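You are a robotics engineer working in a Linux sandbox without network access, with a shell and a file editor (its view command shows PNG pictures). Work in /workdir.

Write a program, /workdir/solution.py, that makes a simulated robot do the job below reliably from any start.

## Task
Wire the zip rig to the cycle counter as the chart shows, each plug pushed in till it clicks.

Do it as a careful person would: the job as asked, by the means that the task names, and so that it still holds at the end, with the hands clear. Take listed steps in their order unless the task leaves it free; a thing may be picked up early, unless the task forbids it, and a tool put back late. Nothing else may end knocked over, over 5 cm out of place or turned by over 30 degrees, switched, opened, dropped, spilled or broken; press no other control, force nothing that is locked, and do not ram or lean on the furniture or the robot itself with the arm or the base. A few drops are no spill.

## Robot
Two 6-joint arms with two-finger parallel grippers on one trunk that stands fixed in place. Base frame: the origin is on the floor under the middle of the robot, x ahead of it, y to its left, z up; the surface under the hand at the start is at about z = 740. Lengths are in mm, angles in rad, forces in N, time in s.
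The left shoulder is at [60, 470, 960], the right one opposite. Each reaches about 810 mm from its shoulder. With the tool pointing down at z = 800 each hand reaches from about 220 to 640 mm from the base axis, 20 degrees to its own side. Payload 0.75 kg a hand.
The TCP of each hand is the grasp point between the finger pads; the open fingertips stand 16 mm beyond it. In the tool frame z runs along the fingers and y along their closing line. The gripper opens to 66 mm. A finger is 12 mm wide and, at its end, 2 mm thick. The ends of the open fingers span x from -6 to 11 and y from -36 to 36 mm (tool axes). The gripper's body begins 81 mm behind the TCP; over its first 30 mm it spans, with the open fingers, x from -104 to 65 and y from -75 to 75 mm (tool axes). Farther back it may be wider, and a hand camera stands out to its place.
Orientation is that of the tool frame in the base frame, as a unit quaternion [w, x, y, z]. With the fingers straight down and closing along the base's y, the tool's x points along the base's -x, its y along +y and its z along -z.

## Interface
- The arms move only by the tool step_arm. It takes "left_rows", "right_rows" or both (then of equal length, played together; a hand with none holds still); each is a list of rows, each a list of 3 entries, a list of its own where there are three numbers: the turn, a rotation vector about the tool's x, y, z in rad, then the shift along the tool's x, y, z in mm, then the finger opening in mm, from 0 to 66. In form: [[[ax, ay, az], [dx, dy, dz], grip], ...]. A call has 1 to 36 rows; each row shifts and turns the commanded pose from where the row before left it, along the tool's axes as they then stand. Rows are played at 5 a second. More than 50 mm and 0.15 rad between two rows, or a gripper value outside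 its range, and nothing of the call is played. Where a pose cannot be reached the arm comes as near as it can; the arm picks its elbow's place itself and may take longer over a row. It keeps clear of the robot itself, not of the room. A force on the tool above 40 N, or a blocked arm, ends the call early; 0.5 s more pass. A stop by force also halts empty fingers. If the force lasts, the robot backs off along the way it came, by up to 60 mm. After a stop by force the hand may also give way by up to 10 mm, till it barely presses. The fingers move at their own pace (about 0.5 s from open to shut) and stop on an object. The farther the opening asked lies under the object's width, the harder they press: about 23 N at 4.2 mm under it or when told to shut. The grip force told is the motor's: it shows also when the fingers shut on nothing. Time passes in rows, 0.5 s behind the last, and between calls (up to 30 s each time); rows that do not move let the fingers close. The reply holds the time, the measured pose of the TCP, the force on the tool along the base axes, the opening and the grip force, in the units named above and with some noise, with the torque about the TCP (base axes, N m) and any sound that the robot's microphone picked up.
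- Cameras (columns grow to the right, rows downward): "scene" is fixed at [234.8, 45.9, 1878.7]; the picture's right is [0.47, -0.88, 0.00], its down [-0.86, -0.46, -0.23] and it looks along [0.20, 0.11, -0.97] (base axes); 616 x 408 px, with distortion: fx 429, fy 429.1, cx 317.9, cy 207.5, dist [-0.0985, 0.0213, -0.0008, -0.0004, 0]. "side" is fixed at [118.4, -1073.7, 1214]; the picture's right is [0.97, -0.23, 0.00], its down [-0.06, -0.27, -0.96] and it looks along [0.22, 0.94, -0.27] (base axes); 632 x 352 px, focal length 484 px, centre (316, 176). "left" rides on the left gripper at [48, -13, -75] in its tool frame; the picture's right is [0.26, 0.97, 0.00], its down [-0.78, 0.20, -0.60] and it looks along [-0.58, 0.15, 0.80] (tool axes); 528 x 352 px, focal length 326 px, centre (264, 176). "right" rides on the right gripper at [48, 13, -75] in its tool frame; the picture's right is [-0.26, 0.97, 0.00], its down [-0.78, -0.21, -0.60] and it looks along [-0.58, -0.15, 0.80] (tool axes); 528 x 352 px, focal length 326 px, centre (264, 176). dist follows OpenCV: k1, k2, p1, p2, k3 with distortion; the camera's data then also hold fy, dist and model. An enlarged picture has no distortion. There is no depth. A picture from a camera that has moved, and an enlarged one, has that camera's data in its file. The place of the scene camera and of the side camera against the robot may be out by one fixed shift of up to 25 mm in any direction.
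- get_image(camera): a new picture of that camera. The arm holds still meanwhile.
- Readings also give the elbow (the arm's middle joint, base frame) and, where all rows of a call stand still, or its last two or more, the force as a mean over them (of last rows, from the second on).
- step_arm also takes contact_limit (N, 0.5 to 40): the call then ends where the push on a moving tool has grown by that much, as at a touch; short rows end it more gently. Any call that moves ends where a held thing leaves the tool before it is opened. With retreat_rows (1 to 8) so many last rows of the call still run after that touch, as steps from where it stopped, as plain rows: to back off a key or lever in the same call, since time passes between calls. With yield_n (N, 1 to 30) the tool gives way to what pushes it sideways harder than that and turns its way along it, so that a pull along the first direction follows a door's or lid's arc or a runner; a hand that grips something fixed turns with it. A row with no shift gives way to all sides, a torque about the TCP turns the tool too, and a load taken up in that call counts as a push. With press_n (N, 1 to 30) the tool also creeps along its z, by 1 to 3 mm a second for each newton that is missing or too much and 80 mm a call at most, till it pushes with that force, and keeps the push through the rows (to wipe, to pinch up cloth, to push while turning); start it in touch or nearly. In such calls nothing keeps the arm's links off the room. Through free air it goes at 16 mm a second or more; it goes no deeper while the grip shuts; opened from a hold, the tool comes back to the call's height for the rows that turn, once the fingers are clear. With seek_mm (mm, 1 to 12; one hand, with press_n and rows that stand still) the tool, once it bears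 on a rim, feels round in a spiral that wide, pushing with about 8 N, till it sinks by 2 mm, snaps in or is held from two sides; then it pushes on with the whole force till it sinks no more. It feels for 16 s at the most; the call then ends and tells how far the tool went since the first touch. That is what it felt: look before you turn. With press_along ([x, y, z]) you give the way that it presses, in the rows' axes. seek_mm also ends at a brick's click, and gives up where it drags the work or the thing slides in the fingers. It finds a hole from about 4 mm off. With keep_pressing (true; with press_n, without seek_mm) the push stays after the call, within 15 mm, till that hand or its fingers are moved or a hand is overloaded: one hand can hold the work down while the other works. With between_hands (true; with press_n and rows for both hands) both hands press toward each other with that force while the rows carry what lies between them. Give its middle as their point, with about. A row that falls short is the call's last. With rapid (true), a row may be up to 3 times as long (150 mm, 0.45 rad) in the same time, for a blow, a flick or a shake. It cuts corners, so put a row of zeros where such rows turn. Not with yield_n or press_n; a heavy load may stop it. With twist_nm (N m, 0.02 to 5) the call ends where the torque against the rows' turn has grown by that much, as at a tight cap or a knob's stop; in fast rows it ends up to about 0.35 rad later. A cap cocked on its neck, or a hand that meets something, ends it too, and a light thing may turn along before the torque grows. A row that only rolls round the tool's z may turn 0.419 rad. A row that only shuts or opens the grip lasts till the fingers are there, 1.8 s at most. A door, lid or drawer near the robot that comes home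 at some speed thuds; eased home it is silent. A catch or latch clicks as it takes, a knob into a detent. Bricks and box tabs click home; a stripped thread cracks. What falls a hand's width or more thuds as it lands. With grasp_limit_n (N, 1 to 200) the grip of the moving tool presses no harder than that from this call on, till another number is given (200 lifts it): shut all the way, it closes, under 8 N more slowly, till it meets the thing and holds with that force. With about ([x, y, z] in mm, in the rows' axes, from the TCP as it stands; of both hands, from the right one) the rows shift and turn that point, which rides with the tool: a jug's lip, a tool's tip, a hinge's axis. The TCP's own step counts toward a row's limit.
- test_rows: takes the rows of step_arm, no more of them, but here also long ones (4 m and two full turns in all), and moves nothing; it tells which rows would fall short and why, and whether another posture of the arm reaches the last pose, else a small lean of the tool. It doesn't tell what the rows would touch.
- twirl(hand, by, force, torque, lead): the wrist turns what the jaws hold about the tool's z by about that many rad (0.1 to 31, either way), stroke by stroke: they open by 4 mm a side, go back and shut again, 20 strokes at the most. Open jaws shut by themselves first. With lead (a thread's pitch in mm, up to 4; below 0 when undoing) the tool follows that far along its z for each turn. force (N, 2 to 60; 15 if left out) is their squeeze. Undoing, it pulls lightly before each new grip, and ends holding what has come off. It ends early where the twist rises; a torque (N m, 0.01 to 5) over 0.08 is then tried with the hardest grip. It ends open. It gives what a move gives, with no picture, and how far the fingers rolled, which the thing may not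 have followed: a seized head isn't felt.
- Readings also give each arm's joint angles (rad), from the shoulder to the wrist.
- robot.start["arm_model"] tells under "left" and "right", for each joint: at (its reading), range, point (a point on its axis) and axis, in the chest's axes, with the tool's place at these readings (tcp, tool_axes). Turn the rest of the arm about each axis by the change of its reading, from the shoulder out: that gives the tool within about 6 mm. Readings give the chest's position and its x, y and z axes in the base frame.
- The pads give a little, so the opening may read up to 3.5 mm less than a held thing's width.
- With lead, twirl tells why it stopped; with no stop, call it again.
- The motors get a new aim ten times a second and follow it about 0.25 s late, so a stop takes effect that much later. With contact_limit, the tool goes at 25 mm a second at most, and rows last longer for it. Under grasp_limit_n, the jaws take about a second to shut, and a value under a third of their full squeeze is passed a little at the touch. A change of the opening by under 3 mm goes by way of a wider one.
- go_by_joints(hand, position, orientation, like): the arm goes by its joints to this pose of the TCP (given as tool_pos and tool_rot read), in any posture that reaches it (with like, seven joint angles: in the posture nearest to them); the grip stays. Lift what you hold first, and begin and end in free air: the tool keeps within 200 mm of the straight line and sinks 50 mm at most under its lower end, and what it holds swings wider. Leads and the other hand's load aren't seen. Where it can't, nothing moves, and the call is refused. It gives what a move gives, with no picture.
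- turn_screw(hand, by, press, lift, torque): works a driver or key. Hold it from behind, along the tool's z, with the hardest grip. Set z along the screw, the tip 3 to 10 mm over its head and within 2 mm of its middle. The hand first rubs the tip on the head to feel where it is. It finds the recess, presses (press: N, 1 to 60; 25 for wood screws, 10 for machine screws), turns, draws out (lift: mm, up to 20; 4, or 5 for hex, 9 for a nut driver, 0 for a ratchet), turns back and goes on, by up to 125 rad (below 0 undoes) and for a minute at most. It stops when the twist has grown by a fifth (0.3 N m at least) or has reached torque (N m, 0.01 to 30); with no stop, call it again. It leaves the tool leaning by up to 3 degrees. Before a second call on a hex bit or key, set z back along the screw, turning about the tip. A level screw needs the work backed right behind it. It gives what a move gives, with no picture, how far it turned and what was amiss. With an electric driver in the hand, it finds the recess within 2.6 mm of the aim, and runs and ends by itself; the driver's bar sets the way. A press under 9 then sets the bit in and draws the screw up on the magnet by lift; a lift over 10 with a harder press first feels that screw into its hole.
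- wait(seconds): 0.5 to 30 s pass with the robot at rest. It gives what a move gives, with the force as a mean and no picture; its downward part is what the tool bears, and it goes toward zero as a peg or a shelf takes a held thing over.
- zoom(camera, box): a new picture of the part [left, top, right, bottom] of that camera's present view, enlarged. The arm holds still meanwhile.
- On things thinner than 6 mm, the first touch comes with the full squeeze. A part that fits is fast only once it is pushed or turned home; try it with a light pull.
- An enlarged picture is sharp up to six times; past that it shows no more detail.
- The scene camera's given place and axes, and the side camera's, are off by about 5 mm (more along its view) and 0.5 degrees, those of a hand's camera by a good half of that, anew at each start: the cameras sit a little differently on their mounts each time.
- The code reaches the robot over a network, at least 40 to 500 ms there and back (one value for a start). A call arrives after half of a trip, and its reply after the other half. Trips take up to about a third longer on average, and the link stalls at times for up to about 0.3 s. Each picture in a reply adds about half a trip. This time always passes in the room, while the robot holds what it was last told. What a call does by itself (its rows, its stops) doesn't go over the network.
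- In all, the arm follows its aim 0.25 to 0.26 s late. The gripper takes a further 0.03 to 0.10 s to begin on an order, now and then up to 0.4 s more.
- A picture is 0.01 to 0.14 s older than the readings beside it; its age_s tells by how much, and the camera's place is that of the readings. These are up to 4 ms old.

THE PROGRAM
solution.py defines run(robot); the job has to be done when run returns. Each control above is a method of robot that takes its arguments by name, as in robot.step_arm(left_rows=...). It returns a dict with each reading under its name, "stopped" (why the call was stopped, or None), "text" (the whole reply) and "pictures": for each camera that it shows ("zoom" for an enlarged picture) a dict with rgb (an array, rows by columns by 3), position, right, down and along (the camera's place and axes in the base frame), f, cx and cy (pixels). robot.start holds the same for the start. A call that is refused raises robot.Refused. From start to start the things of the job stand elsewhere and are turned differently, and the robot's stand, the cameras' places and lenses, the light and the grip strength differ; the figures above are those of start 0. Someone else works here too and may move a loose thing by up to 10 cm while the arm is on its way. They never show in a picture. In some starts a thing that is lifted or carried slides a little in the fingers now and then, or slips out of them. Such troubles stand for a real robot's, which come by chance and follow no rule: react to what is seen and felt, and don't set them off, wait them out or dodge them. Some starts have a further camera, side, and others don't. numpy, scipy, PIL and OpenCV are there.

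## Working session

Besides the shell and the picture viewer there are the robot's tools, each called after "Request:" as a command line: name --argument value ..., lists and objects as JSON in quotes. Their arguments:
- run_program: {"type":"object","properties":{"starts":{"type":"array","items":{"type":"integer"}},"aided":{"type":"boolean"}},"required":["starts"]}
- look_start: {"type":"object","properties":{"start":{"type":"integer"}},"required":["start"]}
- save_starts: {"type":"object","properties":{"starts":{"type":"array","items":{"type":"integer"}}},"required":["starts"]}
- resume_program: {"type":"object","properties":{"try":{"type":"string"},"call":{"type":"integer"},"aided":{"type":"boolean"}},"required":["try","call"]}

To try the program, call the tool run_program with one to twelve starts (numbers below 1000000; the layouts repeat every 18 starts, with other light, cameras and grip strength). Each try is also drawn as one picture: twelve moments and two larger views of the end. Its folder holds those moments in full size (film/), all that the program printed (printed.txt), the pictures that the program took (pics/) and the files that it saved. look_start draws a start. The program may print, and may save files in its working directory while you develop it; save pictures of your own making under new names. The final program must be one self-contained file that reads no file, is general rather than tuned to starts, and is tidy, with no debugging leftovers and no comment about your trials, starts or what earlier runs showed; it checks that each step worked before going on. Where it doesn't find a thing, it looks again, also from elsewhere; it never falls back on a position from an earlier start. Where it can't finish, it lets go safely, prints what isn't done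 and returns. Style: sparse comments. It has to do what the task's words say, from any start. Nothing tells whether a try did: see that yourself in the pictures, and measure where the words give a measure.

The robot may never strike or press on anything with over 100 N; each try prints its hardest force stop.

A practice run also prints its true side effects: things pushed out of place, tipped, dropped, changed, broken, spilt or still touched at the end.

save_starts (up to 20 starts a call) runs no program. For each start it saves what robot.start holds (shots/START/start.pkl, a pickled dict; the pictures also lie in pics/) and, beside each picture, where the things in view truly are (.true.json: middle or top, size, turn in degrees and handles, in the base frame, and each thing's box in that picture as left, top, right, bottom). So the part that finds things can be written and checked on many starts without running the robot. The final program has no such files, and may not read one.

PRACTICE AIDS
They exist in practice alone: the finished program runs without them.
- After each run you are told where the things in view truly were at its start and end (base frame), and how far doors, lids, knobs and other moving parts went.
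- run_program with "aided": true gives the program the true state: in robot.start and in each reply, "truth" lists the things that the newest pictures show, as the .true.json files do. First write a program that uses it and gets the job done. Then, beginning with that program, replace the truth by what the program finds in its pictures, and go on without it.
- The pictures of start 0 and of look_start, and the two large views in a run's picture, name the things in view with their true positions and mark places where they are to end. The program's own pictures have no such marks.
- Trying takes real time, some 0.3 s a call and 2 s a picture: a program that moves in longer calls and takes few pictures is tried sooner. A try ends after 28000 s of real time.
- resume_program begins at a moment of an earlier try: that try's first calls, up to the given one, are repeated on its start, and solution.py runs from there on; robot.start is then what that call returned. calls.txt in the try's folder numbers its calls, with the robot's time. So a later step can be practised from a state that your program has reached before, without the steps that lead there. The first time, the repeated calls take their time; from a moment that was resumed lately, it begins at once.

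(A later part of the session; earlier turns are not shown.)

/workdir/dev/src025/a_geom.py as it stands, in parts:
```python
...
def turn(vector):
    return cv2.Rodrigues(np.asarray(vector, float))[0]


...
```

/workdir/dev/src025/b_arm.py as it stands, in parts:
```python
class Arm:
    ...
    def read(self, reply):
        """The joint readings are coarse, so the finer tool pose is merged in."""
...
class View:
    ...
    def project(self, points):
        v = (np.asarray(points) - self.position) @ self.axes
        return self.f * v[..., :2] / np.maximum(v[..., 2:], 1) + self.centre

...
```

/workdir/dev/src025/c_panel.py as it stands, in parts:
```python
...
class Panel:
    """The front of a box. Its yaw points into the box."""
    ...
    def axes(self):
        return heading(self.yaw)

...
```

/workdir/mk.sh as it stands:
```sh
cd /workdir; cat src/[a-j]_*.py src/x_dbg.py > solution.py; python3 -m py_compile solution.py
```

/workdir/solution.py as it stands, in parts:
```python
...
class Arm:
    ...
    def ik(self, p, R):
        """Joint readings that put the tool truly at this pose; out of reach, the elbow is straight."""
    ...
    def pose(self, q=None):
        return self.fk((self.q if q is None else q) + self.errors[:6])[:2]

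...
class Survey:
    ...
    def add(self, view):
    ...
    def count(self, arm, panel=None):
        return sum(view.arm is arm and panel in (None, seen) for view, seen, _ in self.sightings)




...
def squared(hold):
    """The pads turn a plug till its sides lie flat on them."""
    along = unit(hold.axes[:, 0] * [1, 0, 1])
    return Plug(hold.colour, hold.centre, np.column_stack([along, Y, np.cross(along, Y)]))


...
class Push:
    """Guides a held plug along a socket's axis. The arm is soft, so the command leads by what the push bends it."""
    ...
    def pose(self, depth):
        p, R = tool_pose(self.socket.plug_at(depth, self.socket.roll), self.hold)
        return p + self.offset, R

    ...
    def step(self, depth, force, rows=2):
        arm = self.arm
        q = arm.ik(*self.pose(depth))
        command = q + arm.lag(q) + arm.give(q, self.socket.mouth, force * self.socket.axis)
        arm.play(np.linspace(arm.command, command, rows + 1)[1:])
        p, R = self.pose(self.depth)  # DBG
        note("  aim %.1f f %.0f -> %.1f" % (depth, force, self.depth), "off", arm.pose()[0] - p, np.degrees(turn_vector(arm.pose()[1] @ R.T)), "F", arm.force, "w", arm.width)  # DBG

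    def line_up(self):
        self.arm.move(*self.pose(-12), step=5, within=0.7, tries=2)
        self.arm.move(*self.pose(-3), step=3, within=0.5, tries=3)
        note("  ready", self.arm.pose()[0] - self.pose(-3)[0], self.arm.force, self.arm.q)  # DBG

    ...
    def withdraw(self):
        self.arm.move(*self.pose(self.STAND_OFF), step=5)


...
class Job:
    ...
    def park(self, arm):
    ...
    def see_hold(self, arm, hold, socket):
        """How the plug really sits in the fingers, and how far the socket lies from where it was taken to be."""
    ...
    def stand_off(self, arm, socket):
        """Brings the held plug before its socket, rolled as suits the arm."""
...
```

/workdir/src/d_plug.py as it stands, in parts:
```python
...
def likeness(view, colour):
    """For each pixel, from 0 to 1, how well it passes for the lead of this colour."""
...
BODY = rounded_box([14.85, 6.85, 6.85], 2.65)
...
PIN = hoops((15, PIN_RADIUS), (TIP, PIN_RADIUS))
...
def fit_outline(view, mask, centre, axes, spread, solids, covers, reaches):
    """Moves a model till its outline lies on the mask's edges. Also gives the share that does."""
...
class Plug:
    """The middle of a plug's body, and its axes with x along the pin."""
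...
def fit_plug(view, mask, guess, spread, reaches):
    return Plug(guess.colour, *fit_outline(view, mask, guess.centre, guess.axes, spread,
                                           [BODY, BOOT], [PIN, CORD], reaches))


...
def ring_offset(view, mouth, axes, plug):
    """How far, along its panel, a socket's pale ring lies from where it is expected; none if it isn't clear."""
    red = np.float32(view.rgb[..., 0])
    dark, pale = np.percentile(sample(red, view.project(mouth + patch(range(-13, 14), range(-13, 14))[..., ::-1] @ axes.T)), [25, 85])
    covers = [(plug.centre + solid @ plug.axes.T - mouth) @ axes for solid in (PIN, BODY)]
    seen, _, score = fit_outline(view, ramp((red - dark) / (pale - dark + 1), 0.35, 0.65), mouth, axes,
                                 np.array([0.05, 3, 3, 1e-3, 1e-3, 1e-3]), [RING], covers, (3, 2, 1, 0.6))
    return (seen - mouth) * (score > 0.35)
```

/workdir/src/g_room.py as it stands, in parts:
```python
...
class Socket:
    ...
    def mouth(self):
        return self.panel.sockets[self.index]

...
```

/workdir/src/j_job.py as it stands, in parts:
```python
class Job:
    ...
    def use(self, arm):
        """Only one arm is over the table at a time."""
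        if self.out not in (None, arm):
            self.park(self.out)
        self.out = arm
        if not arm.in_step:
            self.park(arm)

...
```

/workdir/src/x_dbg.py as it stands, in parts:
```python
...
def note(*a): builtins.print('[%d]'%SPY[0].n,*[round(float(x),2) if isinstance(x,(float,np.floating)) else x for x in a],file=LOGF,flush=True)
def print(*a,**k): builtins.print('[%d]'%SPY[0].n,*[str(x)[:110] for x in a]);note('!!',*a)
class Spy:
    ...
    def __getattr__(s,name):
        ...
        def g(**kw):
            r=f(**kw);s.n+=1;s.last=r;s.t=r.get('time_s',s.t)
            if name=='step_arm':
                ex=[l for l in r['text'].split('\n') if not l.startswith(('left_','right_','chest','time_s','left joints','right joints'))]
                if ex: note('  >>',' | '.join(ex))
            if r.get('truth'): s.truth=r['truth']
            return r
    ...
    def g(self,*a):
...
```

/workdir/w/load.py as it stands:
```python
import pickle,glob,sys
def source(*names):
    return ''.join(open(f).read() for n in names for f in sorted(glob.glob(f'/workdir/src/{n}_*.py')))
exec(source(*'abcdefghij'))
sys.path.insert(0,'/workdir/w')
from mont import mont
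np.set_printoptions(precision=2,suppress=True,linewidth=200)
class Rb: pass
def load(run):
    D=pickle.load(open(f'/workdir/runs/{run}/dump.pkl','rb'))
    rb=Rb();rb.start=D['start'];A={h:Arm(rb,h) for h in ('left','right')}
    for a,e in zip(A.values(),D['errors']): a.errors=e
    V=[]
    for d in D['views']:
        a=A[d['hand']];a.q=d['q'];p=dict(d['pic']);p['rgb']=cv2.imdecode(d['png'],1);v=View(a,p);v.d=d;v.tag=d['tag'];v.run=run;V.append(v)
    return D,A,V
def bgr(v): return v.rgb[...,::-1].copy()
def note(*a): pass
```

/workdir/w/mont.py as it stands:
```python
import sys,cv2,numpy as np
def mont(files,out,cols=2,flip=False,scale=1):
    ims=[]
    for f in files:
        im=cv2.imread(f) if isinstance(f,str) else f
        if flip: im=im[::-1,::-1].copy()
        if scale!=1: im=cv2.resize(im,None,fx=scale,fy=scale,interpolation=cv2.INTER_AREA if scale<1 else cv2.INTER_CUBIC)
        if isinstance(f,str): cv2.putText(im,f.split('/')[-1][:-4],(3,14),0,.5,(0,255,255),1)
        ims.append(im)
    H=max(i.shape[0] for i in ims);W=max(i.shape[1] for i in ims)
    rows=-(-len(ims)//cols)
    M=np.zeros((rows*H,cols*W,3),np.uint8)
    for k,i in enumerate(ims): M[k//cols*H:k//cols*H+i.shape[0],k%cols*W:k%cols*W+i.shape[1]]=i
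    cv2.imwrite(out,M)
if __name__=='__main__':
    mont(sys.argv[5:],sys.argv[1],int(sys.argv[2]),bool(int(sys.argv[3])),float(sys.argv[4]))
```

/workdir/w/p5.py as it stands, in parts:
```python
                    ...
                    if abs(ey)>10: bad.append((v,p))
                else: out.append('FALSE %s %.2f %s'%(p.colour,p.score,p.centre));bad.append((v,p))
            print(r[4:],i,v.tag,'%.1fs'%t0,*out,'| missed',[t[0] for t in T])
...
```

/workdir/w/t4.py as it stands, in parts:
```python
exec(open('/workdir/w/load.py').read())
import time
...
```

```bash
cd /workdir && awk -F'[][]' '($2>=305 && $2<=345)' runs/026_start7/log.txt | cut -c1-190
```

```text
[305] covered 0.0
[305] hold 0.61 [ 2.5 -0.  -1.3] [-0.8 -0.5 -1. ] ring [-0.   0.5 -0.1]
[310]   ready [ 0.2  0.3 -0.3] [-6.2 -8.6  2.3] [ 1.   0.9  1.2 -0.6  0.8  1.3]
[311]   aim 5.0 f 0 -> 0.6 off [-0.   3.2 -0.5] [0.1 0.1 0.2] F [-10.9 -12.9   3.1] w 12.9
[312]   aim 3.6 f 0 -> 0.5 off [ 0.   4.1 -1. ] [0.1 0.2 0.1] F [2.3 6.  1.6] w 12.8
[313]   aim 3.5 f 2 -> 0.9 off [-0.   2.1 -3.3] [-0.2 -0.1  0.6] F [ 3.7  9.4 -1.3] w 12.8
[314]   aim 3.9 f 4 -> 0.9 off [-0.1  1.2 -3.9] [-0.7 -0.4  1. ] F [-2.   6.7 -3.3] w 12.8
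[315]   aim 3.9 f 6 -> 1.0 off [-0.1  0.2 -3.6] [-0.9 -0.5  0.9] F [-2.   8.4 -4.1] w 12.8
[316]   aim 4.0 f 8 -> 1.3 off [-0.1 -0.2 -3.5] [-0.9 -0.6  0.7] F [-1.8 14.7 -4.9] w 12.8
[317]   aim 4.3 f 10 -> 9.7 off [-0.2 -3.2  0. ] [-0.4 -1.2  0.7] F [-2.9 11.5 -8.7] w 12.9
[318]   aim 12.7 f 10 -> 11.1 off [-0.  -2.9  2.7] [-0.6 -0.3  0.2] F [-23.3 -13.4  -1.3] w 12.9
[319]   aim 14.1 f 12 -> 13.5 off [-0.  -2.6  2.3] [-0.6 -0.3  0.2] F [-22.5  -8.7  -0.6] w 12.9
[320]   aim 16.5 f 12 -> 18.1 off [-0.1 -2.   2.1] [-0.4 -0.6 -0.2] F [-25.6 -14.   -2.2] w 12.9
[321]   aim 21.1 f 12 -> 18.6 off [ 0.  -1.1  1.6] [-0.5 -0.  -0.2] F [-33.8 -20.6   2.6] w 12.8
[322]   aim 21.6 f 12 -> 19.4 off [ 0.  -1.   1.5] [-0.5 -0.  -0.2] F [-33.9 -20.6   3.6] w 12.8
[323]   aim 22.4 f 12 -> 20.5 off [ 0.  -0.7  1.3] [-0.5 -0.  -0. ] F [-29.5 -14.    4.6] w 12.9
[324]   aim 23.5 f 14 -> 24.6 off [-0.  -1.3  0.9] [-0.  -0.2  0.4] F [-30.2 -15.1   3.5] w 12.9
[325]   >> heard: snap
[325]   aim 27.6 f 14 -> 31.2 off [-0.1 -1.4  0.1] [ 0.1 -0.6  0.3] F [-33.3 -17.4   1.3] w 12.9
[326]   >> stops so far: 1, the hardest at 40 N | stopped in row 2 (right hand): the force on the tool passed its limit at 40 N (the readings are from after the stop); the commanded pose is 
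[326] !! white plug: stopped in row 2 (right hand): the force on the tool passed its limit at 40 N (the readings are from after the stop); the commanded pose is now the measured one
[327]   >> stops so far: 1, the hardest at 40 N
[328]   >> stops so far: 1, the hardest at 40 N
[329]   >> stops so far: 1, the hardest at 40 N
[329] == 3 white [309.3 426.6 746.6] 94 [513.1 195.5 780. ]
[331]   >> stops so far: 1, the hardest at 40 N
[334]   >> stops so far: 1, the hardest at 40 N
[335]   >> stops so far: 1, the hardest at 40 N
[337]   >> stops so far: 1, the hardest at 40 N
[339]   >> stops so far: 1, the hardest at 40 N
[339] grip left 0 [30.  0.] True 1.04 clutter 0 False
[340] pre 0.86 [308.1 427.9 747.1] [-1.2  1.2  0.3] 0.12
[341]   >> stops so far: 1, the hardest at 40 N
[341] gap 55.1
[342]   >> stops so far: 1, the hardest at 40 N
[342] down [ 0.2  0.2 -0.3] [-0.1 -1.   3.9]
[343]   >> stops so far: 1, the hardest at 40 N
[343] width 12.6
[344]   >> stops so far: 1, the hardest at 40 N
[344] roll 0 1.04 1
```

```bash
cd /workdir && cat > w/ps.py <<'EOF'
import re,glob,sys,numpy as np
rows=[]
for pat in sys.argv[1:]:
  for d in sorted(glob.glob('runs/'+pat)):
    f=glob.glob(d+'/log.txt') or [d+'/printed.txt']
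    cur=None;arm=None;mouth=None;roll=None;tilt=None;hold=None
    for l in open(f[0]):
        num=lambda s:[float(x) for x in re.findall(r'-?\d+\.?\d*(?:e-?\d+)?',s)]
        if '] == ' in l: mouth=num(l.split('[')[-1]);col=l.split()[3]
        if '] grip ' in l: arm=l.split()[2];tilt=num(l.split('[')[2])[:2]
        if '] roll ' in l: roll=float(l.split()[2])
        if '] hold ' in l: hold=num(l.split('hold')[1])
        if 'ready' in l:
            cur=dict(run=d[5:],n=int(num(l)[0]),arm=arm,y=mouth[1],x=mouth[0],roll=roll,tilt=tilt,steps=[],stop=False,snap=False,col=col,hold=hold,ready=num(l.split('ready')[1]));rows.append(cur)
        if '  aim' in l and cur: cur['steps'].append(num(l.split('aim')[1]))
        if 'heard: snap' in l and cur: cur['snap']=True
        if 'stopped in row' in l and cur and int(num(l)[0])-cur['n']<len(cur['steps'])+3: cur['stop']=True
for r in rows:
    S=np.array(r['steps']);r['S']=S
    r['fmax']=S[:,1].max();r['Fmax']=np.linalg.norm(S[:,9:12],axis=1).max()
    r['rim']=int(((S[:,2]<3)).sum())
    r['fin']=S[S[:,2]>8][0,1] if (S[:,2]>8).any() else -1
if __name__=='__main__':
  for arm in ('left','right'):
    R=[r for r in rows if r['arm']==arm]
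    print(arm,len(R),'fmax',np.bincount([int(r['fmax']/2) for r in R]),'Fmax',np.percentile([r['Fmax'] for r in R],[10,50,90,100]).round(),'rim',np.bincount([r['rim'] for r in R]),'stops',sum(r['stop'] for r in R),'nosnap',sum(not r['snap'] for r in R))
  for r in rows:
    if r['Fmax']>31 or r['stop'] or r['rim']>2 or not r['snap']: print(r['run'],r['n'],r['arm'],r['col'],r['x'],r['y'],'roll',r['roll'],r['tilt'],'fmax',r['fmax'],'F',round(r['Fmax']),'rim',r['rim'],'stop' if r['stop'] else '','' if r['snap'] else 'NOSNAP',r['hold'][0],r['hold'][-2:],r['ready'][:3])
EOF
python3 w/ps.py '024*' '025*' '026*'
```

```text
left 133 fmax [ 0  0  1 11 25 28 25 17 14  7  5] Fmax [21. 25. 33. 36.] rim [84 14 20  5  4  3  2  0  0  1] stops 2 nosnap 3
right 88 fmax [ 0  0  1 12 31 21 15  6  1  0  1] Fmax [24. 29. 35. 40.] rim [50 10 16  4  3  3  1  0  0  1] stops 5 nosnap 4
024_start1 316 right orange 519.4 -166.2 roll 0.0 [30.0, 0.0] fmax 12.0 F 26 rim 3   0.94 [0.3, -0.7] [0.5, -0.1, 0.4]
024_start1 432 right yellow 518.3 -31.2 roll 0.0 [22.0, -15.0] fmax 10.0 F 38 rim 5   0.97 [0.6, -0.1] [0.9, 0.2, -0.2]
024_start10 141 right orange 520.6 -70.1 roll 0.0 [30.0, 0.0] fmax 10.0 F 35 rim 0   0.98 [0.2, 0.1] [0.5, 0.4, -0.3]
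024_start10 180 right red 520.1 -25.1 roll 0.0 [30.0, 0.0] fmax 12.0 F 22 rim 0 stop NOSNAP 0.64 [0.1, -0.4] [-0.3, 0.1, 0.0]
024_start10 256 left white 519.6 19.9 roll 0.0 [30.0, 0.0] fmax 8.0 F 35 rim 5   0.97 [0.6, -0.7] [0.5, 0.7, -0.1]
024_start10 502 right red 520.1 -25.1 roll 0.0 [30.0, 0.0] fmax 8.0 F 32 rim 0   0.82 [0.2, -0.0] [1.0, 0.2, -0.4]
024_start10 541 right yellow 519.1 64.9 roll 30.0 [22.0, -8.0] fmax 12.0 F 35 rim 0   0.92 [-0.1, -0.1] [0.5, 0.1, 0.5]
024_start13 119 left green 523.4 185.1 roll 0.0 [30.0, 0.0] fmax 12.0 F 29 rim 6   0.93 [-0.3, -1.2] [-0.1, 0.2, -0.2]
024_start16 287 right green 524.4 -164.6 roll 0.0 [22.0, 8.0] fmax 8.0 F 33 rim 5   0.97 [-1.1, -1.4] [0.8, 1.0, -0.1]
024_start16 399 right white 524.2 -29.6 roll 0.0 [30.0, -8.0] fmax 8.0 F 30 rim 4   0.67 [-0.4, -0.5] [0.9, 0.2, 1.5]
024_start16 562 right yellow 524.2 15.4 roll 18.0 [22.0, 0.0] fmax 8.0 F 31 rim 2   1.0 [0.3, 0.1] [-0.1, -0.1, 0.0]
025_start11 119 left orange 522.3 194.2 roll 0.0 [22.0, -8.0] fmax 14.0 F 31 rim 2   1.0 [-0.0, 0.1] [1.9, -0.6, 0.6]
025_start11 325 left white 521.1 19.4 roll 0.0 [38.0, 0.0] fmax 10.0 F 30 rim 3   0.75 [-0.4, -0.1] [1.3, 1.2, 0.6]
025_start11 475 right yellow 521.1 64.4 roll 30.0 [22.0, -15.0] fmax 10.0 F 32 rim 2   0.93 [-0.2, -0.3] [1.0, -2.1, -1.6]
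025_start11 519 left yellow 522.4 329.2 roll 0.0 [22.0, 8.0] fmax 18.0 F 34 rim 0   0.97 [-0.0, 0.3] [1.4, 0.3, 0.1]
025_start12 438 left red 523.9 323.0 roll 0.0 [22.0, 0.0] fmax 20.0 F 34 rim 1  NOSNAP 0.93 [0.4, -1.2] [0.8, 0.4, 0.1]
025_start12 594 left green 523.7 233.0 roll 0.0 [22.0, 0.0] fmax 20.0 F 31 rim 0 stop NOSNAP 0.7 [-0.1, -0.9] [1.1, 0.6, -0.4]
025_start14 364 left white 525.3 20.8 roll 0.0 [38.0, 0.0] fmax 8.0 F 30 rim 3   0.79 [-0.0, -0.2] [0.7, 0.3, -1.0]
025_start15 340 right white 527.5 -28.3 roll 0.0 [30.0, 0.0] fmax 8.0 F 34 rim 2   0.69 [0.4, -0.4] [0.8, 1.4, 1.1]
025_start15 532 right yellow 527.3 16.7 roll 10.0 [30.0, 0.0] fmax 12.0 F 21 rim 9  NOSNAP 0.85 [0.8, 0.0] [0.3, -0.7, -0.3]
025_start15 549 right yellow 527.3 16.7 roll 10.0 [30.0, 0.0] fmax 10.0 F 35 rim 2   0.84 [0.5, -0.2] [2.2, 0.1, 0.3]
025_start2 154 left orange 520.5 240.3 roll 0.0 [30.0, 0.0] fmax 16.0 F 32 rim 0   0.98 [0.2, -0.1] [-0.1, -0.3, -0.2]
025_start2 241 right green 516.7 -69.5 roll 0.0 [30.0, 0.0] fmax 6.0 F 35 rim 0   0.91 [-1.9, -1.0] [-0.0, -0.7, -0.9]
025_start2 279 left red 517.6 20.5 roll 0.0 [30.0, 0.0] fmax 10.0 F 33 rim 0   0.88 [0.1, -0.3] [1.2, -0.0, 0.6]
025_start2 371 right orange 517.2 -24.5 roll 0.0 [30.0, 0.0] fmax 6.0 F 34 rim 0   0.99 [-1.9, -1.0] [0.5, -1.0, -1.2]
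025_start2 545 left yellow 518.4 110.5 roll 0.0 [30.0, -15.0] fmax 14.0 F 31 rim 2   0.89 [0.1, -0.1] [2.1, 0.7, 0.5]
025_start3 128 left orange 529.6 237.5 roll 0.0 [22.0, -8.0] fmax 18.0 F 31 rim 2   0.78 [0.6, -0.4] [0.2, 0.1, 0.4]
025_start3 217 right orange 523.4 -27.4 roll 0.0 [30.0, 0.0] fmax 8.0 F 34 rim 0   0.8 [-0.9, -0.5] [0.1, 0.2, 0.4]
025_start3 254 left red 524.3 17.6 roll 0.0 [30.0, 0.0] fmax 8.0 F 34 rim 0   0.66 [0.4, -0.3] [-0.1, 0.0, 0.3]
025_start3 438 left white 530.4 282.5 roll 0.0 [30.0, 15.0] fmax 8.0 F 19 rim 0 stop  0.76 [0.3, 0.1] [0.6, 0.3, 0.6]
025_start3 506 left yellow 526.2 107.5 roll 0.0 [30.0, 0.0] fmax 16.0 F 34 rim 0   0.75 [0.5, -0.3] [0.5, 0.9, -0.9]
025_start4 466 right yellow 515.3 -34.6 roll 0.0 [22.0, -8.0] fmax 8.0 F 38 rim 0   0.99 [-0.5, -0.6] [0.3, -0.7, -0.2]
025_start5 223 right orange 522.8 -119.4 roll 0.0 [22.0, 0.0] fmax 8.0 F 25 rim 4   0.98 [-0.2, -0.8] [0.3, 0.2, 0.2]
025_start5 302 right white 523.1 -29.4 roll 0.0 [30.0, 0.0] fmax 10.0 F 35 rim 0   0.97 [-0.2, -0.8] [-0.4, 0.5, -0.0]
025_start5 402 left red 524.5 325.6 roll 0.0 [22.0, 0.0] fmax 16.0 F 34 rim 0   0.98 [-0.4, -0.1] [1.1, -0.3, 0.7]
025_start5 465 left white 524.0 190.6 roll 0.0 [30.0, 0.0] fmax 10.0 F 25 rim 3   0.97 [-0.2, 0.2] [-0.3, 1.9, -0.4]
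025_start5 506 left yellow 524.3 280.6 roll 0.0 [22.0, 15.0] fmax 14.0 F 31 rim 0   0.97 [-0.4, 0.1] [0.1, 0.5, 0.2]
025_start6 203 right green 573.9 -72.3 roll 10.0 [22.0, 0.0] fmax 8.0 F 34 rim 0   0.88 [-1.5, -1.6] [-1.1, 0.1, -0.3]
025_start6 325 left orange 578.9 237.9 roll 0.0 [30.0, 0.0] fmax 12.0 F 27 rim 5   0.88 [0.3, -0.3] [-1.3, 0.3, -0.0]
025_start6 413 left yellow 580.4 372.9 roll 0.0 [22.0, 0.0] fmax 18.0 F 33 rim 0   0.89 [0.9, -0.5] [1.1, 0.1, 0.5]
025_start6 459 left white 575.7 62.7 roll 0.0 [38.0, 0.0] fmax 12.0 F 23 rim 9  NOSNAP 0.75 [0.7, -0.4] [1.7, 1.0, 0.1]
025_start6 476 left white 575.7 62.7 roll 0.0 [38.0, 0.0] fmax 12.0 F 33 rim 5   0.75 [-0.0, -0.0] [0.3, -0.2, 0.6]
025_start6 526 left yellow 576.2 107.7 roll 0.0 [30.0, 0.0] fmax 14.0 F 31 rim 4   0.9 [0.9, -0.6] [-0.2, -0.4, 0.4]
025_start7 118 left orange 513.3 149.9 roll 0.0 [30.0, -15.0] fmax 6.0 F 23 rim 3   0.82 [0.5, -0.7] [1.8, 0.5, 0.1]
025_start7 237 right green 516.6 -160.3 roll 0.0 [30.0, 0.0] fmax 6.0 F 22 rim 0 stop  0.94 [0.5, -0.5] [0.6, -0.9, 0.4]
025_start7 477 right white 515.3 -25.3 roll 0.0 [30.0, 0.0] fmax 8.0 F 32 rim 3   0.7 [0.6, -0.2] [1.3, -0.5, 0.4]
025_start8 444 left white 524.0 195.0 roll 0.0 [30.0, 0.0] fmax 14.0 F 31 rim 6   0.77 [0.2, -0.3] [0.6, 0.4, -0.8]
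025_start9 260 right green 577.3 -62.0 roll 10.0 [22.0, 15.0] fmax 14.0 F 38 rim 4   0.89 [-0.2, -0.2] [1.5, -0.9, 0.8]
025_start9 371 left red 576.8 28.0 roll 0.0 [38.0, 0.0] fmax 6.0 F 35 rim 0   0.76 [-0.4, -0.2] [-0.1, 0.2, 0.4]
025_start9 447 left yellow 572.9 383.6 roll 10.0 [30.0, 0.0] fmax 18.0 F 34 rim 0   0.83 [-0.5, -0.0] [0.1, 0.3, 0.3]
025_start9 533 left white 576.6 73.0 roll 0.0 [30.0, 0.0] fmax 8.0 F 32 rim 0   0.76 [-0.2, -0.2] [0.1, -0.1, -0.6]
025_start9 574 right orange 577.1 -17.0 roll 18.0 [30.0, 0.0] fmax 12.0 F 33 rim 3   0.98 [-0.1, 0.0] [1.0, -0.3, 0.3]
026_start0 366 right red 571.6 23.9 roll 25.0 [30.0, 0.0] fmax 8.0 F 31 rim 0   0.91 [0.3, -0.5] [-0.1, 0.3, 0.2]
026_start0 451 right orange 571.5 -21.1 roll 18.0 [22.0, 0.0] fmax 12.0 F 36 rim 0   0.94 [0.1, -0.8] [-0.7, 0.0, 0.2]
026_start10 120 left orange 514.2 195.1 roll 0.0 [30.0, 0.0] fmax 10.0 F 21 rim 4   1.0 [-0.8, -0.4] [1.3, 1.0, 0.2]
026_start10 280 left white 519.2 19.1 roll 0.0 [30.0, 0.0] fmax 6.0 F 34 rim 0   0.95 [0.2, -0.8] [0.9, -0.4, -0.0]
026_start17 325 left orange 513.6 -22.9 roll -18.0 [22.0, 8.0] fmax 8.0 F 33 rim 4   0.82 [0.4, -1.9] [-1.0, 0.9, -2.0]
026_start17 366 left red 513.8 22.1 roll 0.0 [30.0, 0.0] fmax 10.0 F 33 rim 3   0.79 [0.7, -1.8] [0.5, 0.4, -0.2]
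026_start17 406 right green 513.3 -67.9 roll 0.0 [30.0, 0.0] fmax 10.0 F 31 rim 0 stop NOSNAP 0.87 [-1.7, -3.1] [0.1, -0.3, -0.8]
026_start17 461 right white 514.1 67.1 roll 25.0 [38.0, 0.0] fmax 12.0 F 35 rim 3 stop NOSNAP 0.66 [-0.0, -0.0] [1.4, -2.0, -0.3]
026_start2 285 right green 517.2 -68.7 roll 0.0 [30.0, 0.0] fmax 10.0 F 27 rim 5   0.88 [-2.3, -1.8] [0.0, -1.6, -1.2]
026_start2 324 left red 517.9 21.3 roll 0.0 [30.0, 0.0] fmax 14.0 F 34 rim 4   0.88 [-0.3, -0.2] [0.8, 1.4, -0.6]
026_start2 465 left yellow 521.4 376.0 roll 0.0 [22.0, 0.0] fmax 20.0 F 36 rim 0   1.0 [0.1, 0.2] [-0.2, -0.1, -0.1]
026_start7 310 right white 515.4 -24.8 roll 0.0 [30.0, 0.0] fmax 14.0 F 40 rim 6 stop  0.61 [0.5, -0.1] [0.2, 0.3, -0.3]
026_start7 450 right yellow 514.9 20.2 roll 10.0 [30.0, -15.0] fmax 8.0 F 31 rim 0   0.83 [0.8, 0.1] [0.2, -0.6, -0.7]
```

```bash
cd /workdir && cat > w/ps2.py <<'EOF'
import sys
sys.argv=['x','024*','025*','026*']
src=open('w/ps.py').read().split("if __name__")[0];exec(src)
import matplotlib;matplotlib.use('Agg');import matplotlib.pyplot as plt
fig,ax=plt.subplots(2,4,figsize=(16,8))
for i,arm in enumerate(('left','right')):
    R=[r for r in rows if r['arm']==arm and (r['S'][:,2]>12).any()]
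    for r in R:
        S=r['S'][:-1] if not r['stop'] else r['S'];k=(S[:,2]>6)&(S[:,2]<16)
        ax[i,0].plot(S[:,2],-S[:,9],lw=.4)
        if k.any():
            o=S[k,4:6].mean(0)
            ax[i,1].scatter(*o,c=[r['Fmax']],vmin=20,vmax=38,cmap='jet',s=15)
            ax[i,2].scatter(np.hypot(*o),r['Fmax'],c='k',s=8)
            ax[i,3].scatter(r['y'],r['Fmax'],c=[r['rim']],vmin=0,vmax=5,cmap='jet',s=12)
    ax[i,0].set_title(arm+' -Fx vs depth');ax[i,1].set_title('off y,z col Fmax');ax[i,2].set_title('Fmax vs |off|');ax[i,3].set_title('Fmax vs y, col rim')
plt.tight_layout();plt.savefig('w/m.png',dpi=80)
EOF
python3 w/ps2.py
```

```text
Traceback (most recent call last):
  File "/workdir/w/ps2.py", line 4, in <module>
    import matplotlib;matplotlib.use('Agg');import matplotlib.pyplot as plt
    ^^^^^^^^^^^^^^^^^
ModuleNotFoundError: No module named 'matplotlib'
```

```bash
cd /workdir && cat > w/ps2.py <<'EOF'
import sys
sys.argv=['x']+(sys.argv[1:] or ['024*','025*','026*'])
src=open('w/ps.py').read().split("if __name__")[0];exec(src)
np.set_printoptions(precision=1,suppress=True,linewidth=200)
for arm in ('left','right'):
    R=[r for r in rows if r['arm']==arm and (r['S'][:,2]>12).any()]
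    A=np.concatenate([r['S'][:-2] for r in R])
    print(arm,'depth bins: -Fx median / p90, f median, off y med/sd, off z med/sd, n')
    for lo in range(0,32,3):
        k=(A[:,2]>=lo)&(A[:,2]<lo+3)
        if k.sum(): print('  ',lo,np.percentile(-A[k,9],[50,90]),np.median(A[k,1]),'Fy',np.percentile(A[k,10],[10,50,90]),'Fz',np.percentile(A[k,11],[10,50,90]),'y',np.median(A[k,4]).round(1),A[k,4].std().round(1),'z',np.median(A[k,5]).round(1),A[k,5].std().round(1),k.sum())
    T=[]
    for r in R:
        S=r['S'][:-1];k=(S[:,2]>6)&(S[:,2]<16)
        if k.any(): T.append([*S[k,4:6].mean(0),r['Fmax'],r['fmax'],r['rim'],r['y'],(-S[:,9]).max()])
    T=np.array(T);o=np.hypot(T[:,0],T[:,1])
    for lo,hi in ((0,.7),(.7,1.2),(1.2,1.8),(1.8,2.5),(2.5,9)):
        k=(o>=lo)&(o<hi);print('  |off|',lo,k.sum(),'Fmax',T[k,2].mean().round(1),'Fx',T[k,6].mean().round(1),'fmax',T[k,3].mean().round(1),'rim',T[k,4].mean().round(1))
    print('  mean off',T[:,:2].mean(0),'sd',T[:,:2].std(0))
    F=np.array([r['S'][0] for r in R]);print('  first step off',F[:,4:6].mean(0),F[:,4:6].std(0),'depth',np.percentile(F[:,2],[10,30,50,70,90]))
    k=np.array([r['rim']==0 for r in R]);print('  first step (free) off',F[k,4:6].mean(0),F[k,4:6].std(0),' (rim)',F[~k,4:6].mean(0),F[~k,4:6].std(0))
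EOF
python3 w/ps2.py
```

```text
left depth bins: -Fx median / p90, f median, off y med/sd, off z med/sd, n
   0 [ 8.5 12.6] 0.0 Fy [-6.7  3.9  8.2] Fz [0.6 2.9 5.2] y -1.2 1.3 z -1.1 1.0 106
   3 [ 8.2 10.3] 0.0 Fy [0.8 3.5 8.6] Fz [0.8 2.3 3.8] y 0.4 0.5 z -0.2 0.6 182
   6 [ 8.6 11.6] 2.0 Fy [-0.2  3.2  7.6] Fz [-0.8  2.1  3.3] y 0.6 0.6 z -0.2 0.7 151
   9 [11.  14.4] 2.0 Fy [1.5 4.2 8.8] Fz [0.2 2.3 4.7] y 0.6 0.6 z -0.3 0.8 188
   12 [12.1 15.6] 4.0 Fy [ 1.3  4.7 10.6] Fz [-0.4  2.8  5.1] y 0.7 0.5 z -0.3 0.6 149
   15 [13.8 20.1] 4.0 Fy [1.4 4.3 9.3] Fz [-0.3  3.   6.1] y 0.6 0.6 z -0.3 0.7 187
   18 [17.9 24.1] 6.0 Fy [ 1.8  5.3 10.9] Fz [0.7 4.5 8. ] y 0.7 0.6 z -0.4 0.6 324
   21 [19.4 24.1] 10.0 Fy [ 1.   4.3 10. ] Fz [-0.3  4.2  8.5] y 0.8 0.6 z -0.5 0.5 172
   24 [19.5 24.7] 10.0 Fy [0.6 4.3 9.3] Fz [-0.7  3.6  8.2] y 0.6 0.7 z -0.5 0.5 159
   27 [21.4 27.5] 12.0 Fy [ 1.8  5.2 10.4] Fz [-1.3  2.8  6.4] y 0.7 0.7 z -0.3 0.5 138
   30 [21.3 27.2] 10.0 Fy [ 3.3  7.8 15. ] Fz [-1.7  2.2  5.5] y 0.9 0.7 z -0.5 0.5 72
  |off| 0 48 Fmax 26.6 Fx 24.9 fmax 12.0 rim 0.3
  |off| 0.7 50 Fmax 25.7 Fx 24.1 fmax 12.0 rim 0.5
  |off| 1.2 22 Fmax 25.5 Fx 22.9 fmax 10.4 rim 1.3
  |off| 1.8 9 Fmax 29.0 Fx 25.2 fmax 9.3 rim 2.9
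  |off| 2.5 3 Fmax 28.7 Fx 27.3 fmax 12.7 rim 5.7
  mean off [ 0.8 -0.2] sd [0.6 0.7]
  first step off [-0.1 -0.4] [1.  0.7] depth [1.4 2.6 3.4 4.3 5. ]
  first step (free) off [ 0.3 -0.1] [0.4 0.5]  (rim) [-0.9 -0.9] [1.2 0.7]
right depth bins: -Fx median / p90, f median, off y med/sd, off z med/sd, n
   0 [ 8.6 11.4] 0.0 Fy [-13.1  -7.2   7.2] Fz [0.2 3.1 4.6] y 0.8 1.2 z -0.9 1.3 66
   3 [ 8.2 10.7] 0.0 Fy [-12.2  -7.8  -1. ] Fz [-0.3  2.6  3.7] y -0.2 0.6 z -0.1 0.7 114
   6 [ 9.  12.2] 2.0 Fy [-12.4  -8.3  -2.2] Fz [-0.8  2.1  3.4] y -0.5 0.7 z -0.2 0.8 93
   9 [11.7 15.4] 2.0 Fy [-13.9  -9.9  -4.6] Fz [0.1 2.3 4.1] y -0.5 0.6 z -0.2 0.7 127
   12 [12.5 16.4] 2.0 Fy [-12.8  -8.7  -5.4] Fz [-0.2  2.6  4.5] y -0.6 0.6 z -0.3 0.8 76
   15 [13.7 17.6] 4.0 Fy [-14.3 -10.   -2.7] Fz [0.3 2.7 5.4] y -0.5 0.5 z -0.3 0.8 115
   18 [18.6 23.7] 6.0 Fy [-17.2 -11.8  -5.9] Fz [1.4 4.  6.8] y -0.4 0.5 z -0.3 0.6 209
   21 [19.6 24. ] 8.0 Fy [-15.1  -9.4  -4. ] Fz [0.8 3.8 5.9] y -0.5 0.5 z -0.5 0.5 82
   24 [20.7 25. ] 8.0 Fy [-15.1 -10.1  -4.6] Fz [0.3 2.8 5.2] y -0.6 0.5 z -0.5 0.5 78
   27 [22.1 27.7] 10.0 Fy [-16.8 -10.9  -5. ] Fz [-2.8  2.2  4.6] y -0.4 0.6 z -0.6 0.5 79
   30 [23.6 27.5] 9.0 Fy [-17.1 -13.   -6.8] Fz [-1.1  2.5  5.5] y -0.6 0.5 z -0.4 0.4 48
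  |off| 0 40 Fmax 28.0 Fx 24.2 fmax 9.2 rim 0.4
  |off| 0.7 24 Fmax 28.8 Fx 24.8 fmax 9.3 rim 0.9
  |off| 1.2 15 Fmax 30.6 Fx 26.1 fmax 10.1 rim 1.1
  |off| 1.8 5 Fmax 29.2 Fx 25.2 fmax 8.8 rim 4.0
  |off| 2.5 3 Fmax 37.7 Fx 30.1 fmax 12.0 rim 4.7
  mean off [-0.7 -0.2] sd [0.6 0.7]
  first step off [ 0.4 -0.1] [1.2 0.8] depth [0.3 2.3 3.1 3.7 4.5]
  first step (free) off [-0.2  0.1] [0.4 0.5]  (rim) [ 1.3 -0.4] [1.3 1. ]
```

```bash
cd /workdir && cat > w/hv.py <<'EOF'
exec(open('/workdir/w/load.py').read())
ims=[]
for a in sys.argv[1:]:
    run,n=a.split(':');D,A,V=load(run);v=[v for v in V if v.d['n']==int(n)][0]
    loc=v.d['loc'];g=Plug(**loc['guess']);mouth=loc['mouth'];P=min((Panel(*p) for p in D['panels']),key=lambda p:abs(p.y-mouth[1]))
    mask=likeness(v,g.colour);fits=[]
    for shift, pitch in itertools.product(((0, 0, 0), (7, 0, 0), (-7, 0, 0), (0, 0, -6)), (0, 0.3, -0.3)):
        fits.append(fit_plug(v,mask,Plug(g.colour, g.centre + g.axes @ shift, g.axes @ turn(Y * pitch)),Job.HELD,(5, 3, 2, 1, 0.6, 0.6)))
        fits[-1].score -= (np.linalg.norm(fits[-1].centre - g.centre) / 35) ** 2
        fits[-1].last=fit_outline.last
        if fits[-1].score>.8: break
    p=max(fits,key=lambda f:f.score);im=bgr(v)
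    for e,c in zip(*p.last[:2]): cv2.circle(im,tuple(np.int32(e)),1,(0,255,0) if c>.4 else (0,0,255),-1)
    off=ring_offset(v,mouth,P.axes,p)
    for e,c in zip(*fit_outline.last[:2]): cv2.circle(im,tuple(np.int32(e)),1,(255,255,0) if c>.4 else (255,0,255),-1)
    for s in (PIN,BODY):
        cv2.polylines(im,[cv2.convexHull(np.int32(v.project(p.centre+s@p.axes.T)))],True,(0,255,255),1)
    im=cv2.rotate(im,cv2.ROTATE_180);cv2.putText(im,'%s %.2f %s'%(a,p.score,off),(3,16),0,.5,(0,255,255),1);ims.append(im)
mont(ims,'w/m.png',3)
EOF
python3 w/hv.py 026_start17:457 026_start17:401 026_start7:305 025_start15:527 025_start6:454 025_start8:439; grep -c "ring \[-\?0\. *-\?0\. *-\?0\. *\]" runs/026*/log.txt runs/025*/printed.txt
```

```text
runs/026_start0/log.txt:0
runs/026_start10/log.txt:0
runs/026_start12/log.txt:0
runs/026_start17/log.txt:1
runs/026_start2/log.txt:0
runs/026_start7/log.txt:0
runs/025_start11/printed.txt:0
runs/025_start12/printed.txt:0
runs/025_start14/printed.txt:0
runs/025_start15/printed.txt:0
runs/025_start2/printed.txt:0
runs/025_start3/printed.txt:0
runs/025_start4/printed.txt:0
runs/025_start5/printed.txt:0
runs/025_start6/printed.txt:1
runs/025_start7/printed.txt:0
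runs/025_start8/printed.txt:0
runs/025_start9/printed.txt:0
```

View /workdir/w/m.png

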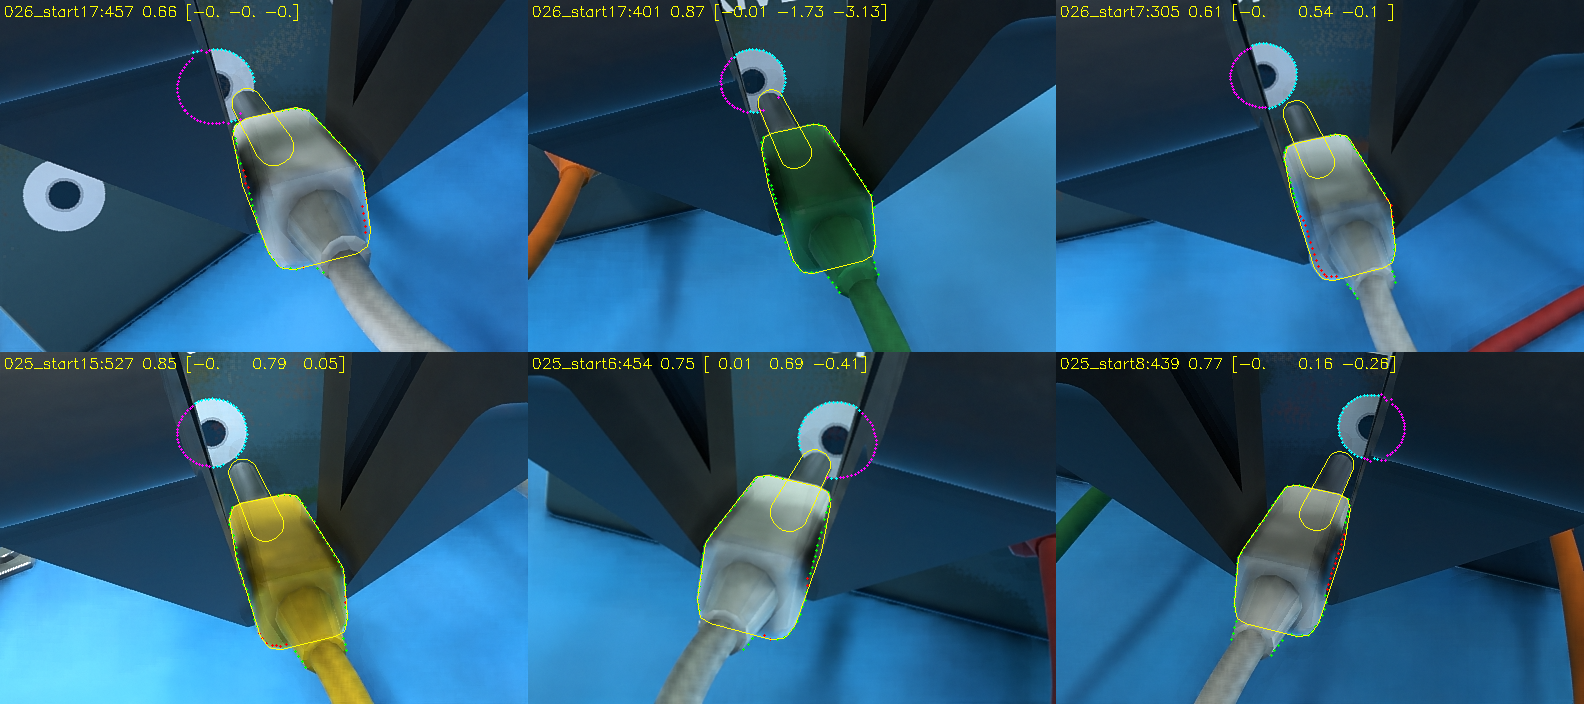

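```bash
cd /workdir && ls dev w; grep -l "resume\|RESUME" dev/*.py w/*.py 2>/dev/null; sed -n 455,462p runs/026_start17/calls.txt | cut -c1-200; ls runs | head -40
```

```text
dev:
base0.py
base1.py
e1.py
e10.py
e11.py
e12.py
e13.py
e2.py
e3.py
e4.py
e5.py
e6.py
e7.py
e8.py
e9.py
sol020.py
src020
src025

w:
brief.sh
c1.py
cal1.py
cal2.py
ch0.py
ch1.py
ch2.py
ch3.py
ch4.py
col.py
cov.py
d1.py
d2.py
d3.py
design.py
fr.py
fr0.pkl
fr1.pkl
fr2.py
g1.py
gd.py
h1.py
h2.py
h3.py
h4.py
hv.py
left.png
load.py
m.png
m2.png
mont.py
p1.py
p2.py
p3.py
p4.py
p5.py
ps.py
ps2.py
r1.py
right.png
sc0.png
sc1.png
sc2.png
side.png
sv.py
t1.py
t2.py
t3.py
t4.py
tri.py
v1.py
v2.py
v3.py
455 604.0 s test_rows
456 608.0 s step_arm
457 608.0 s zoom
458 609.6 s step_arm
459 611.2 s step_arm
460 612.0 s step_arm
461 612.8 s step_arm
462 614.1 s step_arm
002_start0
003_start0
004_start0
005_start0
006_start0
007_start0
007_start1
007_start2
008_start0
009_start0
010_start0
011_start0
012_start0
013_start0
013_start1
014_start0
014_start10
015_start0
016_start1
016_start13
017_start1
018_start1
018_start12
018_start6
019_start0
020_start0
020_start1
020_start6
022_start1
023_start1
024_start1
024_start10
024_start13
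024_start16
025_start11
025_start12
025_start14
025_start15
025_start2
025_start3
```

```bash
cd /workdir && python3 - <<'EOF'
def sub(path, old, new):
    s=open(path).read()
    assert s.count(old)==1,(path,old[:60],s.count(old))
    open(path,'w').write(s.replace(old,new))
sub('src/d_plug.py','(score > 0.35)','(score > 0.2)')
sub('src/x_dbg.py',"'left joints','right joints'))]","'left joints','right joints','stops so far'))]")
EOF
cat > dev/e14.py <<'EOF'
RNG=np.random.default_rng(1)
def drive2(self,var,goal=21.5):
    arm, clicks, force = self.arm, self.arm.clicks, 0.0
    arm.sense = np.sign(arm.ik(*self.pose(20)) - arm.ik(*self.pose(10)))
    trim,inside,F,rim,n,stop,offs=arm.trim.copy(),False,0,0,0,0,[]
    try:
        self.step(5,0,4)
        for _ in range(28):
            before=self.depth
            rim+=before<3
            if before>5 and not inside:
                inside=True
                if var!='A': arm.trim[:],force=trim,min(force,2)
            lat=arm.pose()[0]-self.pose(before)[0]
            if inside: offs.append(lat[1:].copy())
            if inside and var=='C': self.offset=self.offset+0.7*lat
            if not(inside and var=='D'): arm.trim+=0.5*(arm.ik(*self.pose(before))-arm.q)
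            self.step(before+3,force);n+=1
            F=max(F,np.linalg.norm(arm.force))
            gain,hard=self.depth-before,force>=self.MOST or np.linalg.norm(arm.force)>34
            if arm.clicks>clicks or force>=12 and self.depth<3 or self.depth>goal or hard and gain<.3: break
            if gain<2 and not hard: force+=2
        d=self.depth
        arm.sense[:]=0
        self.step(self.depth,0,4)
    except Trouble as t:
        stop=1;d=self.depth;arm.sense[:]=0
    return dict(var=var,rim=int(rim),n=n,F=round(float(F),1),f=force,d=round(float(d),1),stop=stop,click=arm.clicks-clicks)
DONE=set()
_plug_in=Job.plug_in
def plug_in(self,arm,socket):
    if arm.name not in DONE:
        DONE.add(arm.name)
        self.held=squared(self.held);self.stand_off(arm,socket)
        for k in range(10):
            a=RNG.uniform(0,2*np.pi);e=np.array([0,np.cos(a),np.sin(a)])*RNG.uniform(0.5,2.8)
            for var in 'ABCD':
                self.held,offset=self.see_hold(arm,self.held,socket)
                push=Push(arm,self.held,socket,offset+e);push.line_up()
                r=drive2(push,var)
                note('EXP',arm.name,np.round(e[1:],1).tolist(),r)
                try: push.withdraw()
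                except Trouble as t:
                    note('EXP withdraw',t)
                    if arm.width<3: raise
                    push.withdraw()
                if not arm.in_step:
                    self.park(arm);self.stand_off(arm,socket)
    _plug_in(self,arm,socket)
    if len(DONE)==2: raise KeyError
Job.plug_in=plug_in
EOF
sh mk.sh; cat dev/e14.py >> solution.py
```

```text
(no output)
```

Request:
run_program --starts '[7,3]' --aided true

```text
start 7: the program ran to its end; ended at 493 s after 401 calls; force stops 4, the hardest at 40 N; side effects: none; picture: runs/027_start7/film.png
truly, at the start (base frame, mm): red lead middle [448.0, 186.0, 743.0]; red plug middle [423.0, 518.0, 747.0], turned 5.0 degrees; red plug middle [475.0, -146.0, 747.0], turned -176.0 degrees; yellow lead middle [228.0, 87.0, 743.0]; yellow plug middle [203.0, 419.0, 747.0], turned 4.0 degrees; yellow plug middle [254.0, -245.0, 747.0], turned -176.0 degrees; green lead middle [423.0, -34.0, 743.0]; green plug middle [367.0, 294.0, 747.0], turned 10.0 degrees; green plug middle [479.0, -363.0, 747.0], turned -170.0 degrees; white lead middle [338.0, 101.0, 743.0]; white plug middle [321.0, 434.0, 747.0], turned 3.0 degrees; white plug middle [355.0, -231.0, 747.0], turned -177.0 degrees; orange lead middle [493.0, 10.0, 743.0]; orange plug middle [498.0, 339.0, 747.0], turned -12.0 degrees; orange plug middle [536.0, -320.0, 747.0], turned -171.0 degrees
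truly, at the end (base frame, mm): red lead middle [370.0, 134.0, 754.0]; red plug middle [517.0, 325.0, 780.0], turned -90.0 degrees; red plug middle [510.0, -75.0, 780.0], turned -91.0 degrees; yellow lead middle [228.0, 87.0, 743.0]; yellow plug middle [203.0, 419.0, 747.0], turned 4.0 degrees; yellow plug middle [254.0, -245.0, 747.0], turned -176.0 degrees; green lead middle [369.0, 38.0, 756.0]; green plug middle [517.0, 235.0, 780.0], turned -90.0 degrees; green plug middle [517.0, -165.0, 780.0], turned -91.0 degrees; white lead middle [303.0, 102.0, 743.0]; white plug middle [322.0, 432.0, 747.0], turned -3.0 degrees; white plug middle [354.0, -220.0, 747.0], turned -159.0 degrees; orange lead middle [433.0, -62.0, 748.0]; orange plug middle [505.0, 145.0, 780.0], turned -90.0 degrees; orange plug middle [546.0, -357.0, 747.0], turned -167.0 degrees
[217] orange plug: stopped in row 4 (left hand): the force on the tool passed its limit at 40 N (the readings are fr
[343] red plug: stopped in row 4 (right hand): the force on the tool passed its limit at 40 N (the readings are from
[359] orange plug: it isn't where it was seen
Traceback (most recent call last):
  File "solution.py", line 1460, in run
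    try: job.run()
         ~~~~~~~^^
  File "solution.py", line 1404, in run
    self.work()
    ~~~~~~~~~^^
  File "solution.py", line 1397, in work
    self.wire()
    ~~~~~~~~~^^
  File "solution.py", line 1342, in wire
    self.serve(plug, socket)
    ~~~~~~~~~~^^^^^^^^^^^^^^
  File "solution.py", line 1326, in serve
    self.plug_in(grip.arm, socket)
    ~~~~~~~~~~~~^^^^^^^^^^^^^^^^^^
  File "solution.py", line 1513, in plug_in
    if len(DONE)==2: raise KeyError
                     ^^^^^^^^^^^^^^
KeyError

[401] seated [True, False, True, False, False, False, False, False, False, True] cpu 17.918319985

start 3: the program ran to its end; ended at 430 s after 322 calls; force stops 4, the hardest at 40 N; side effects: none; picture: runs/027_start3/film.png
truly, at the start (base frame, mm): red lead middle [341.0, 213.0, 743.0]; red plug middle [345.0, 546.0, 747.0], turned -1.0 degrees; red plug middle [336.0, -120.0, 747.0], turned 179.0 degrees; yellow lead middle [244.0, 58.0, 743.0]; yellow plug middle [277.0, 390.0, 747.0], turned -7.0 degrees; yellow plug middle [215.0, -274.0, 747.0], turned 173.0 degrees; green lead middle [361.0, 100.0, 743.0]; green plug middle [388.0, 432.0, 747.0], turned -5.0 degrees; green plug middle [333.0, -232.0, 747.0], turned 175.0 degrees; white lead middle [239.0, 189.0, 743.0]; white plug middle [266.0, 521.0, 747.0], turned -5.0 degrees; white plug middle [211.0, -143.0, 747.0], turned 176.0 degrees; orange lead middle [499.0, 77.0, 743.0]; orange plug middle [458.0, 408.0, 747.0], turned 7.0 degrees; orange plug middle [542.0, -253.0, 747.0], turned -173.0 degrees
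truly, at the end (base frame, mm): red lead middle [355.0, 245.0, 749.0]; red plug middle [347.0, 568.0, 747.0], turned -5.0 degrees; red plug middle [517.0, 25.0, 780.0], turned -90.0 degrees; yellow lead middle [242.0, 58.0, 743.0]; yellow plug middle [277.0, 390.0, 747.0], turned -7.0 degrees; yellow plug middle [215.0, -274.0, 747.0], turned 173.0 degrees; green lead middle [360.0, 98.0, 743.0]; green plug middle [388.0, 430.0, 747.0], turned -5.0 degrees; green plug middle [333.0, -235.0, 747.0], turned 173.0 degrees; white lead middle [239.0, 189.0, 743.0]; white plug middle [266.0, 521.0, 747.0], turned -5.0 degrees; white plug middle [211.0, -143.0, 747.0], turned 176.0 degrees; orange lead middle [352.0, 157.0, 757.0]; orange plug middle [500.0, 245.0, 779.0], turned -90.0 degrees; orange plug middle [509.0, -20.0, 780.0], turned -90.0 degrees
[214] orange plug: stopped in row 4 (left hand): the force on the tool passed its limit at 40 N (the readings are fr
[232] orange plug: it isn't where it was seen
[273] orange plug: stopped in row 4 (right hand): the force on the tool passed its limit at 40 N (the readings are f
Traceback (most recent call last):
  File "solution.py", line 1460, in run
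    try: job.run()
         ~~~~~~~^^
  File "solution.py", line 1404, in run
    self.work()
    ~~~~~~~~~^^
  File "solution.py", line 1397, in work
    self.wire()
    ~~~~~~~~~^^
  File "solution.py", line 1342, in wire
    self.serve(plug, socket)
    ~~~~~~~~~~^^^^^^^^^^^^^^
  File "solution.py", line 1326, in serve
    self.plug_in(grip.arm, socket)
    ~~~~~~~~~~~~^^^^^^^^^^^^^^^^^^
  File "solution.py", line 1513, in plug_in
    if len(DONE)==2: raise KeyError
                     ^^^^^^^^^^^^^^
KeyError

[322] seated [False, False, False, False, False, False, False, True, False, False] cpu 17.108649751
```

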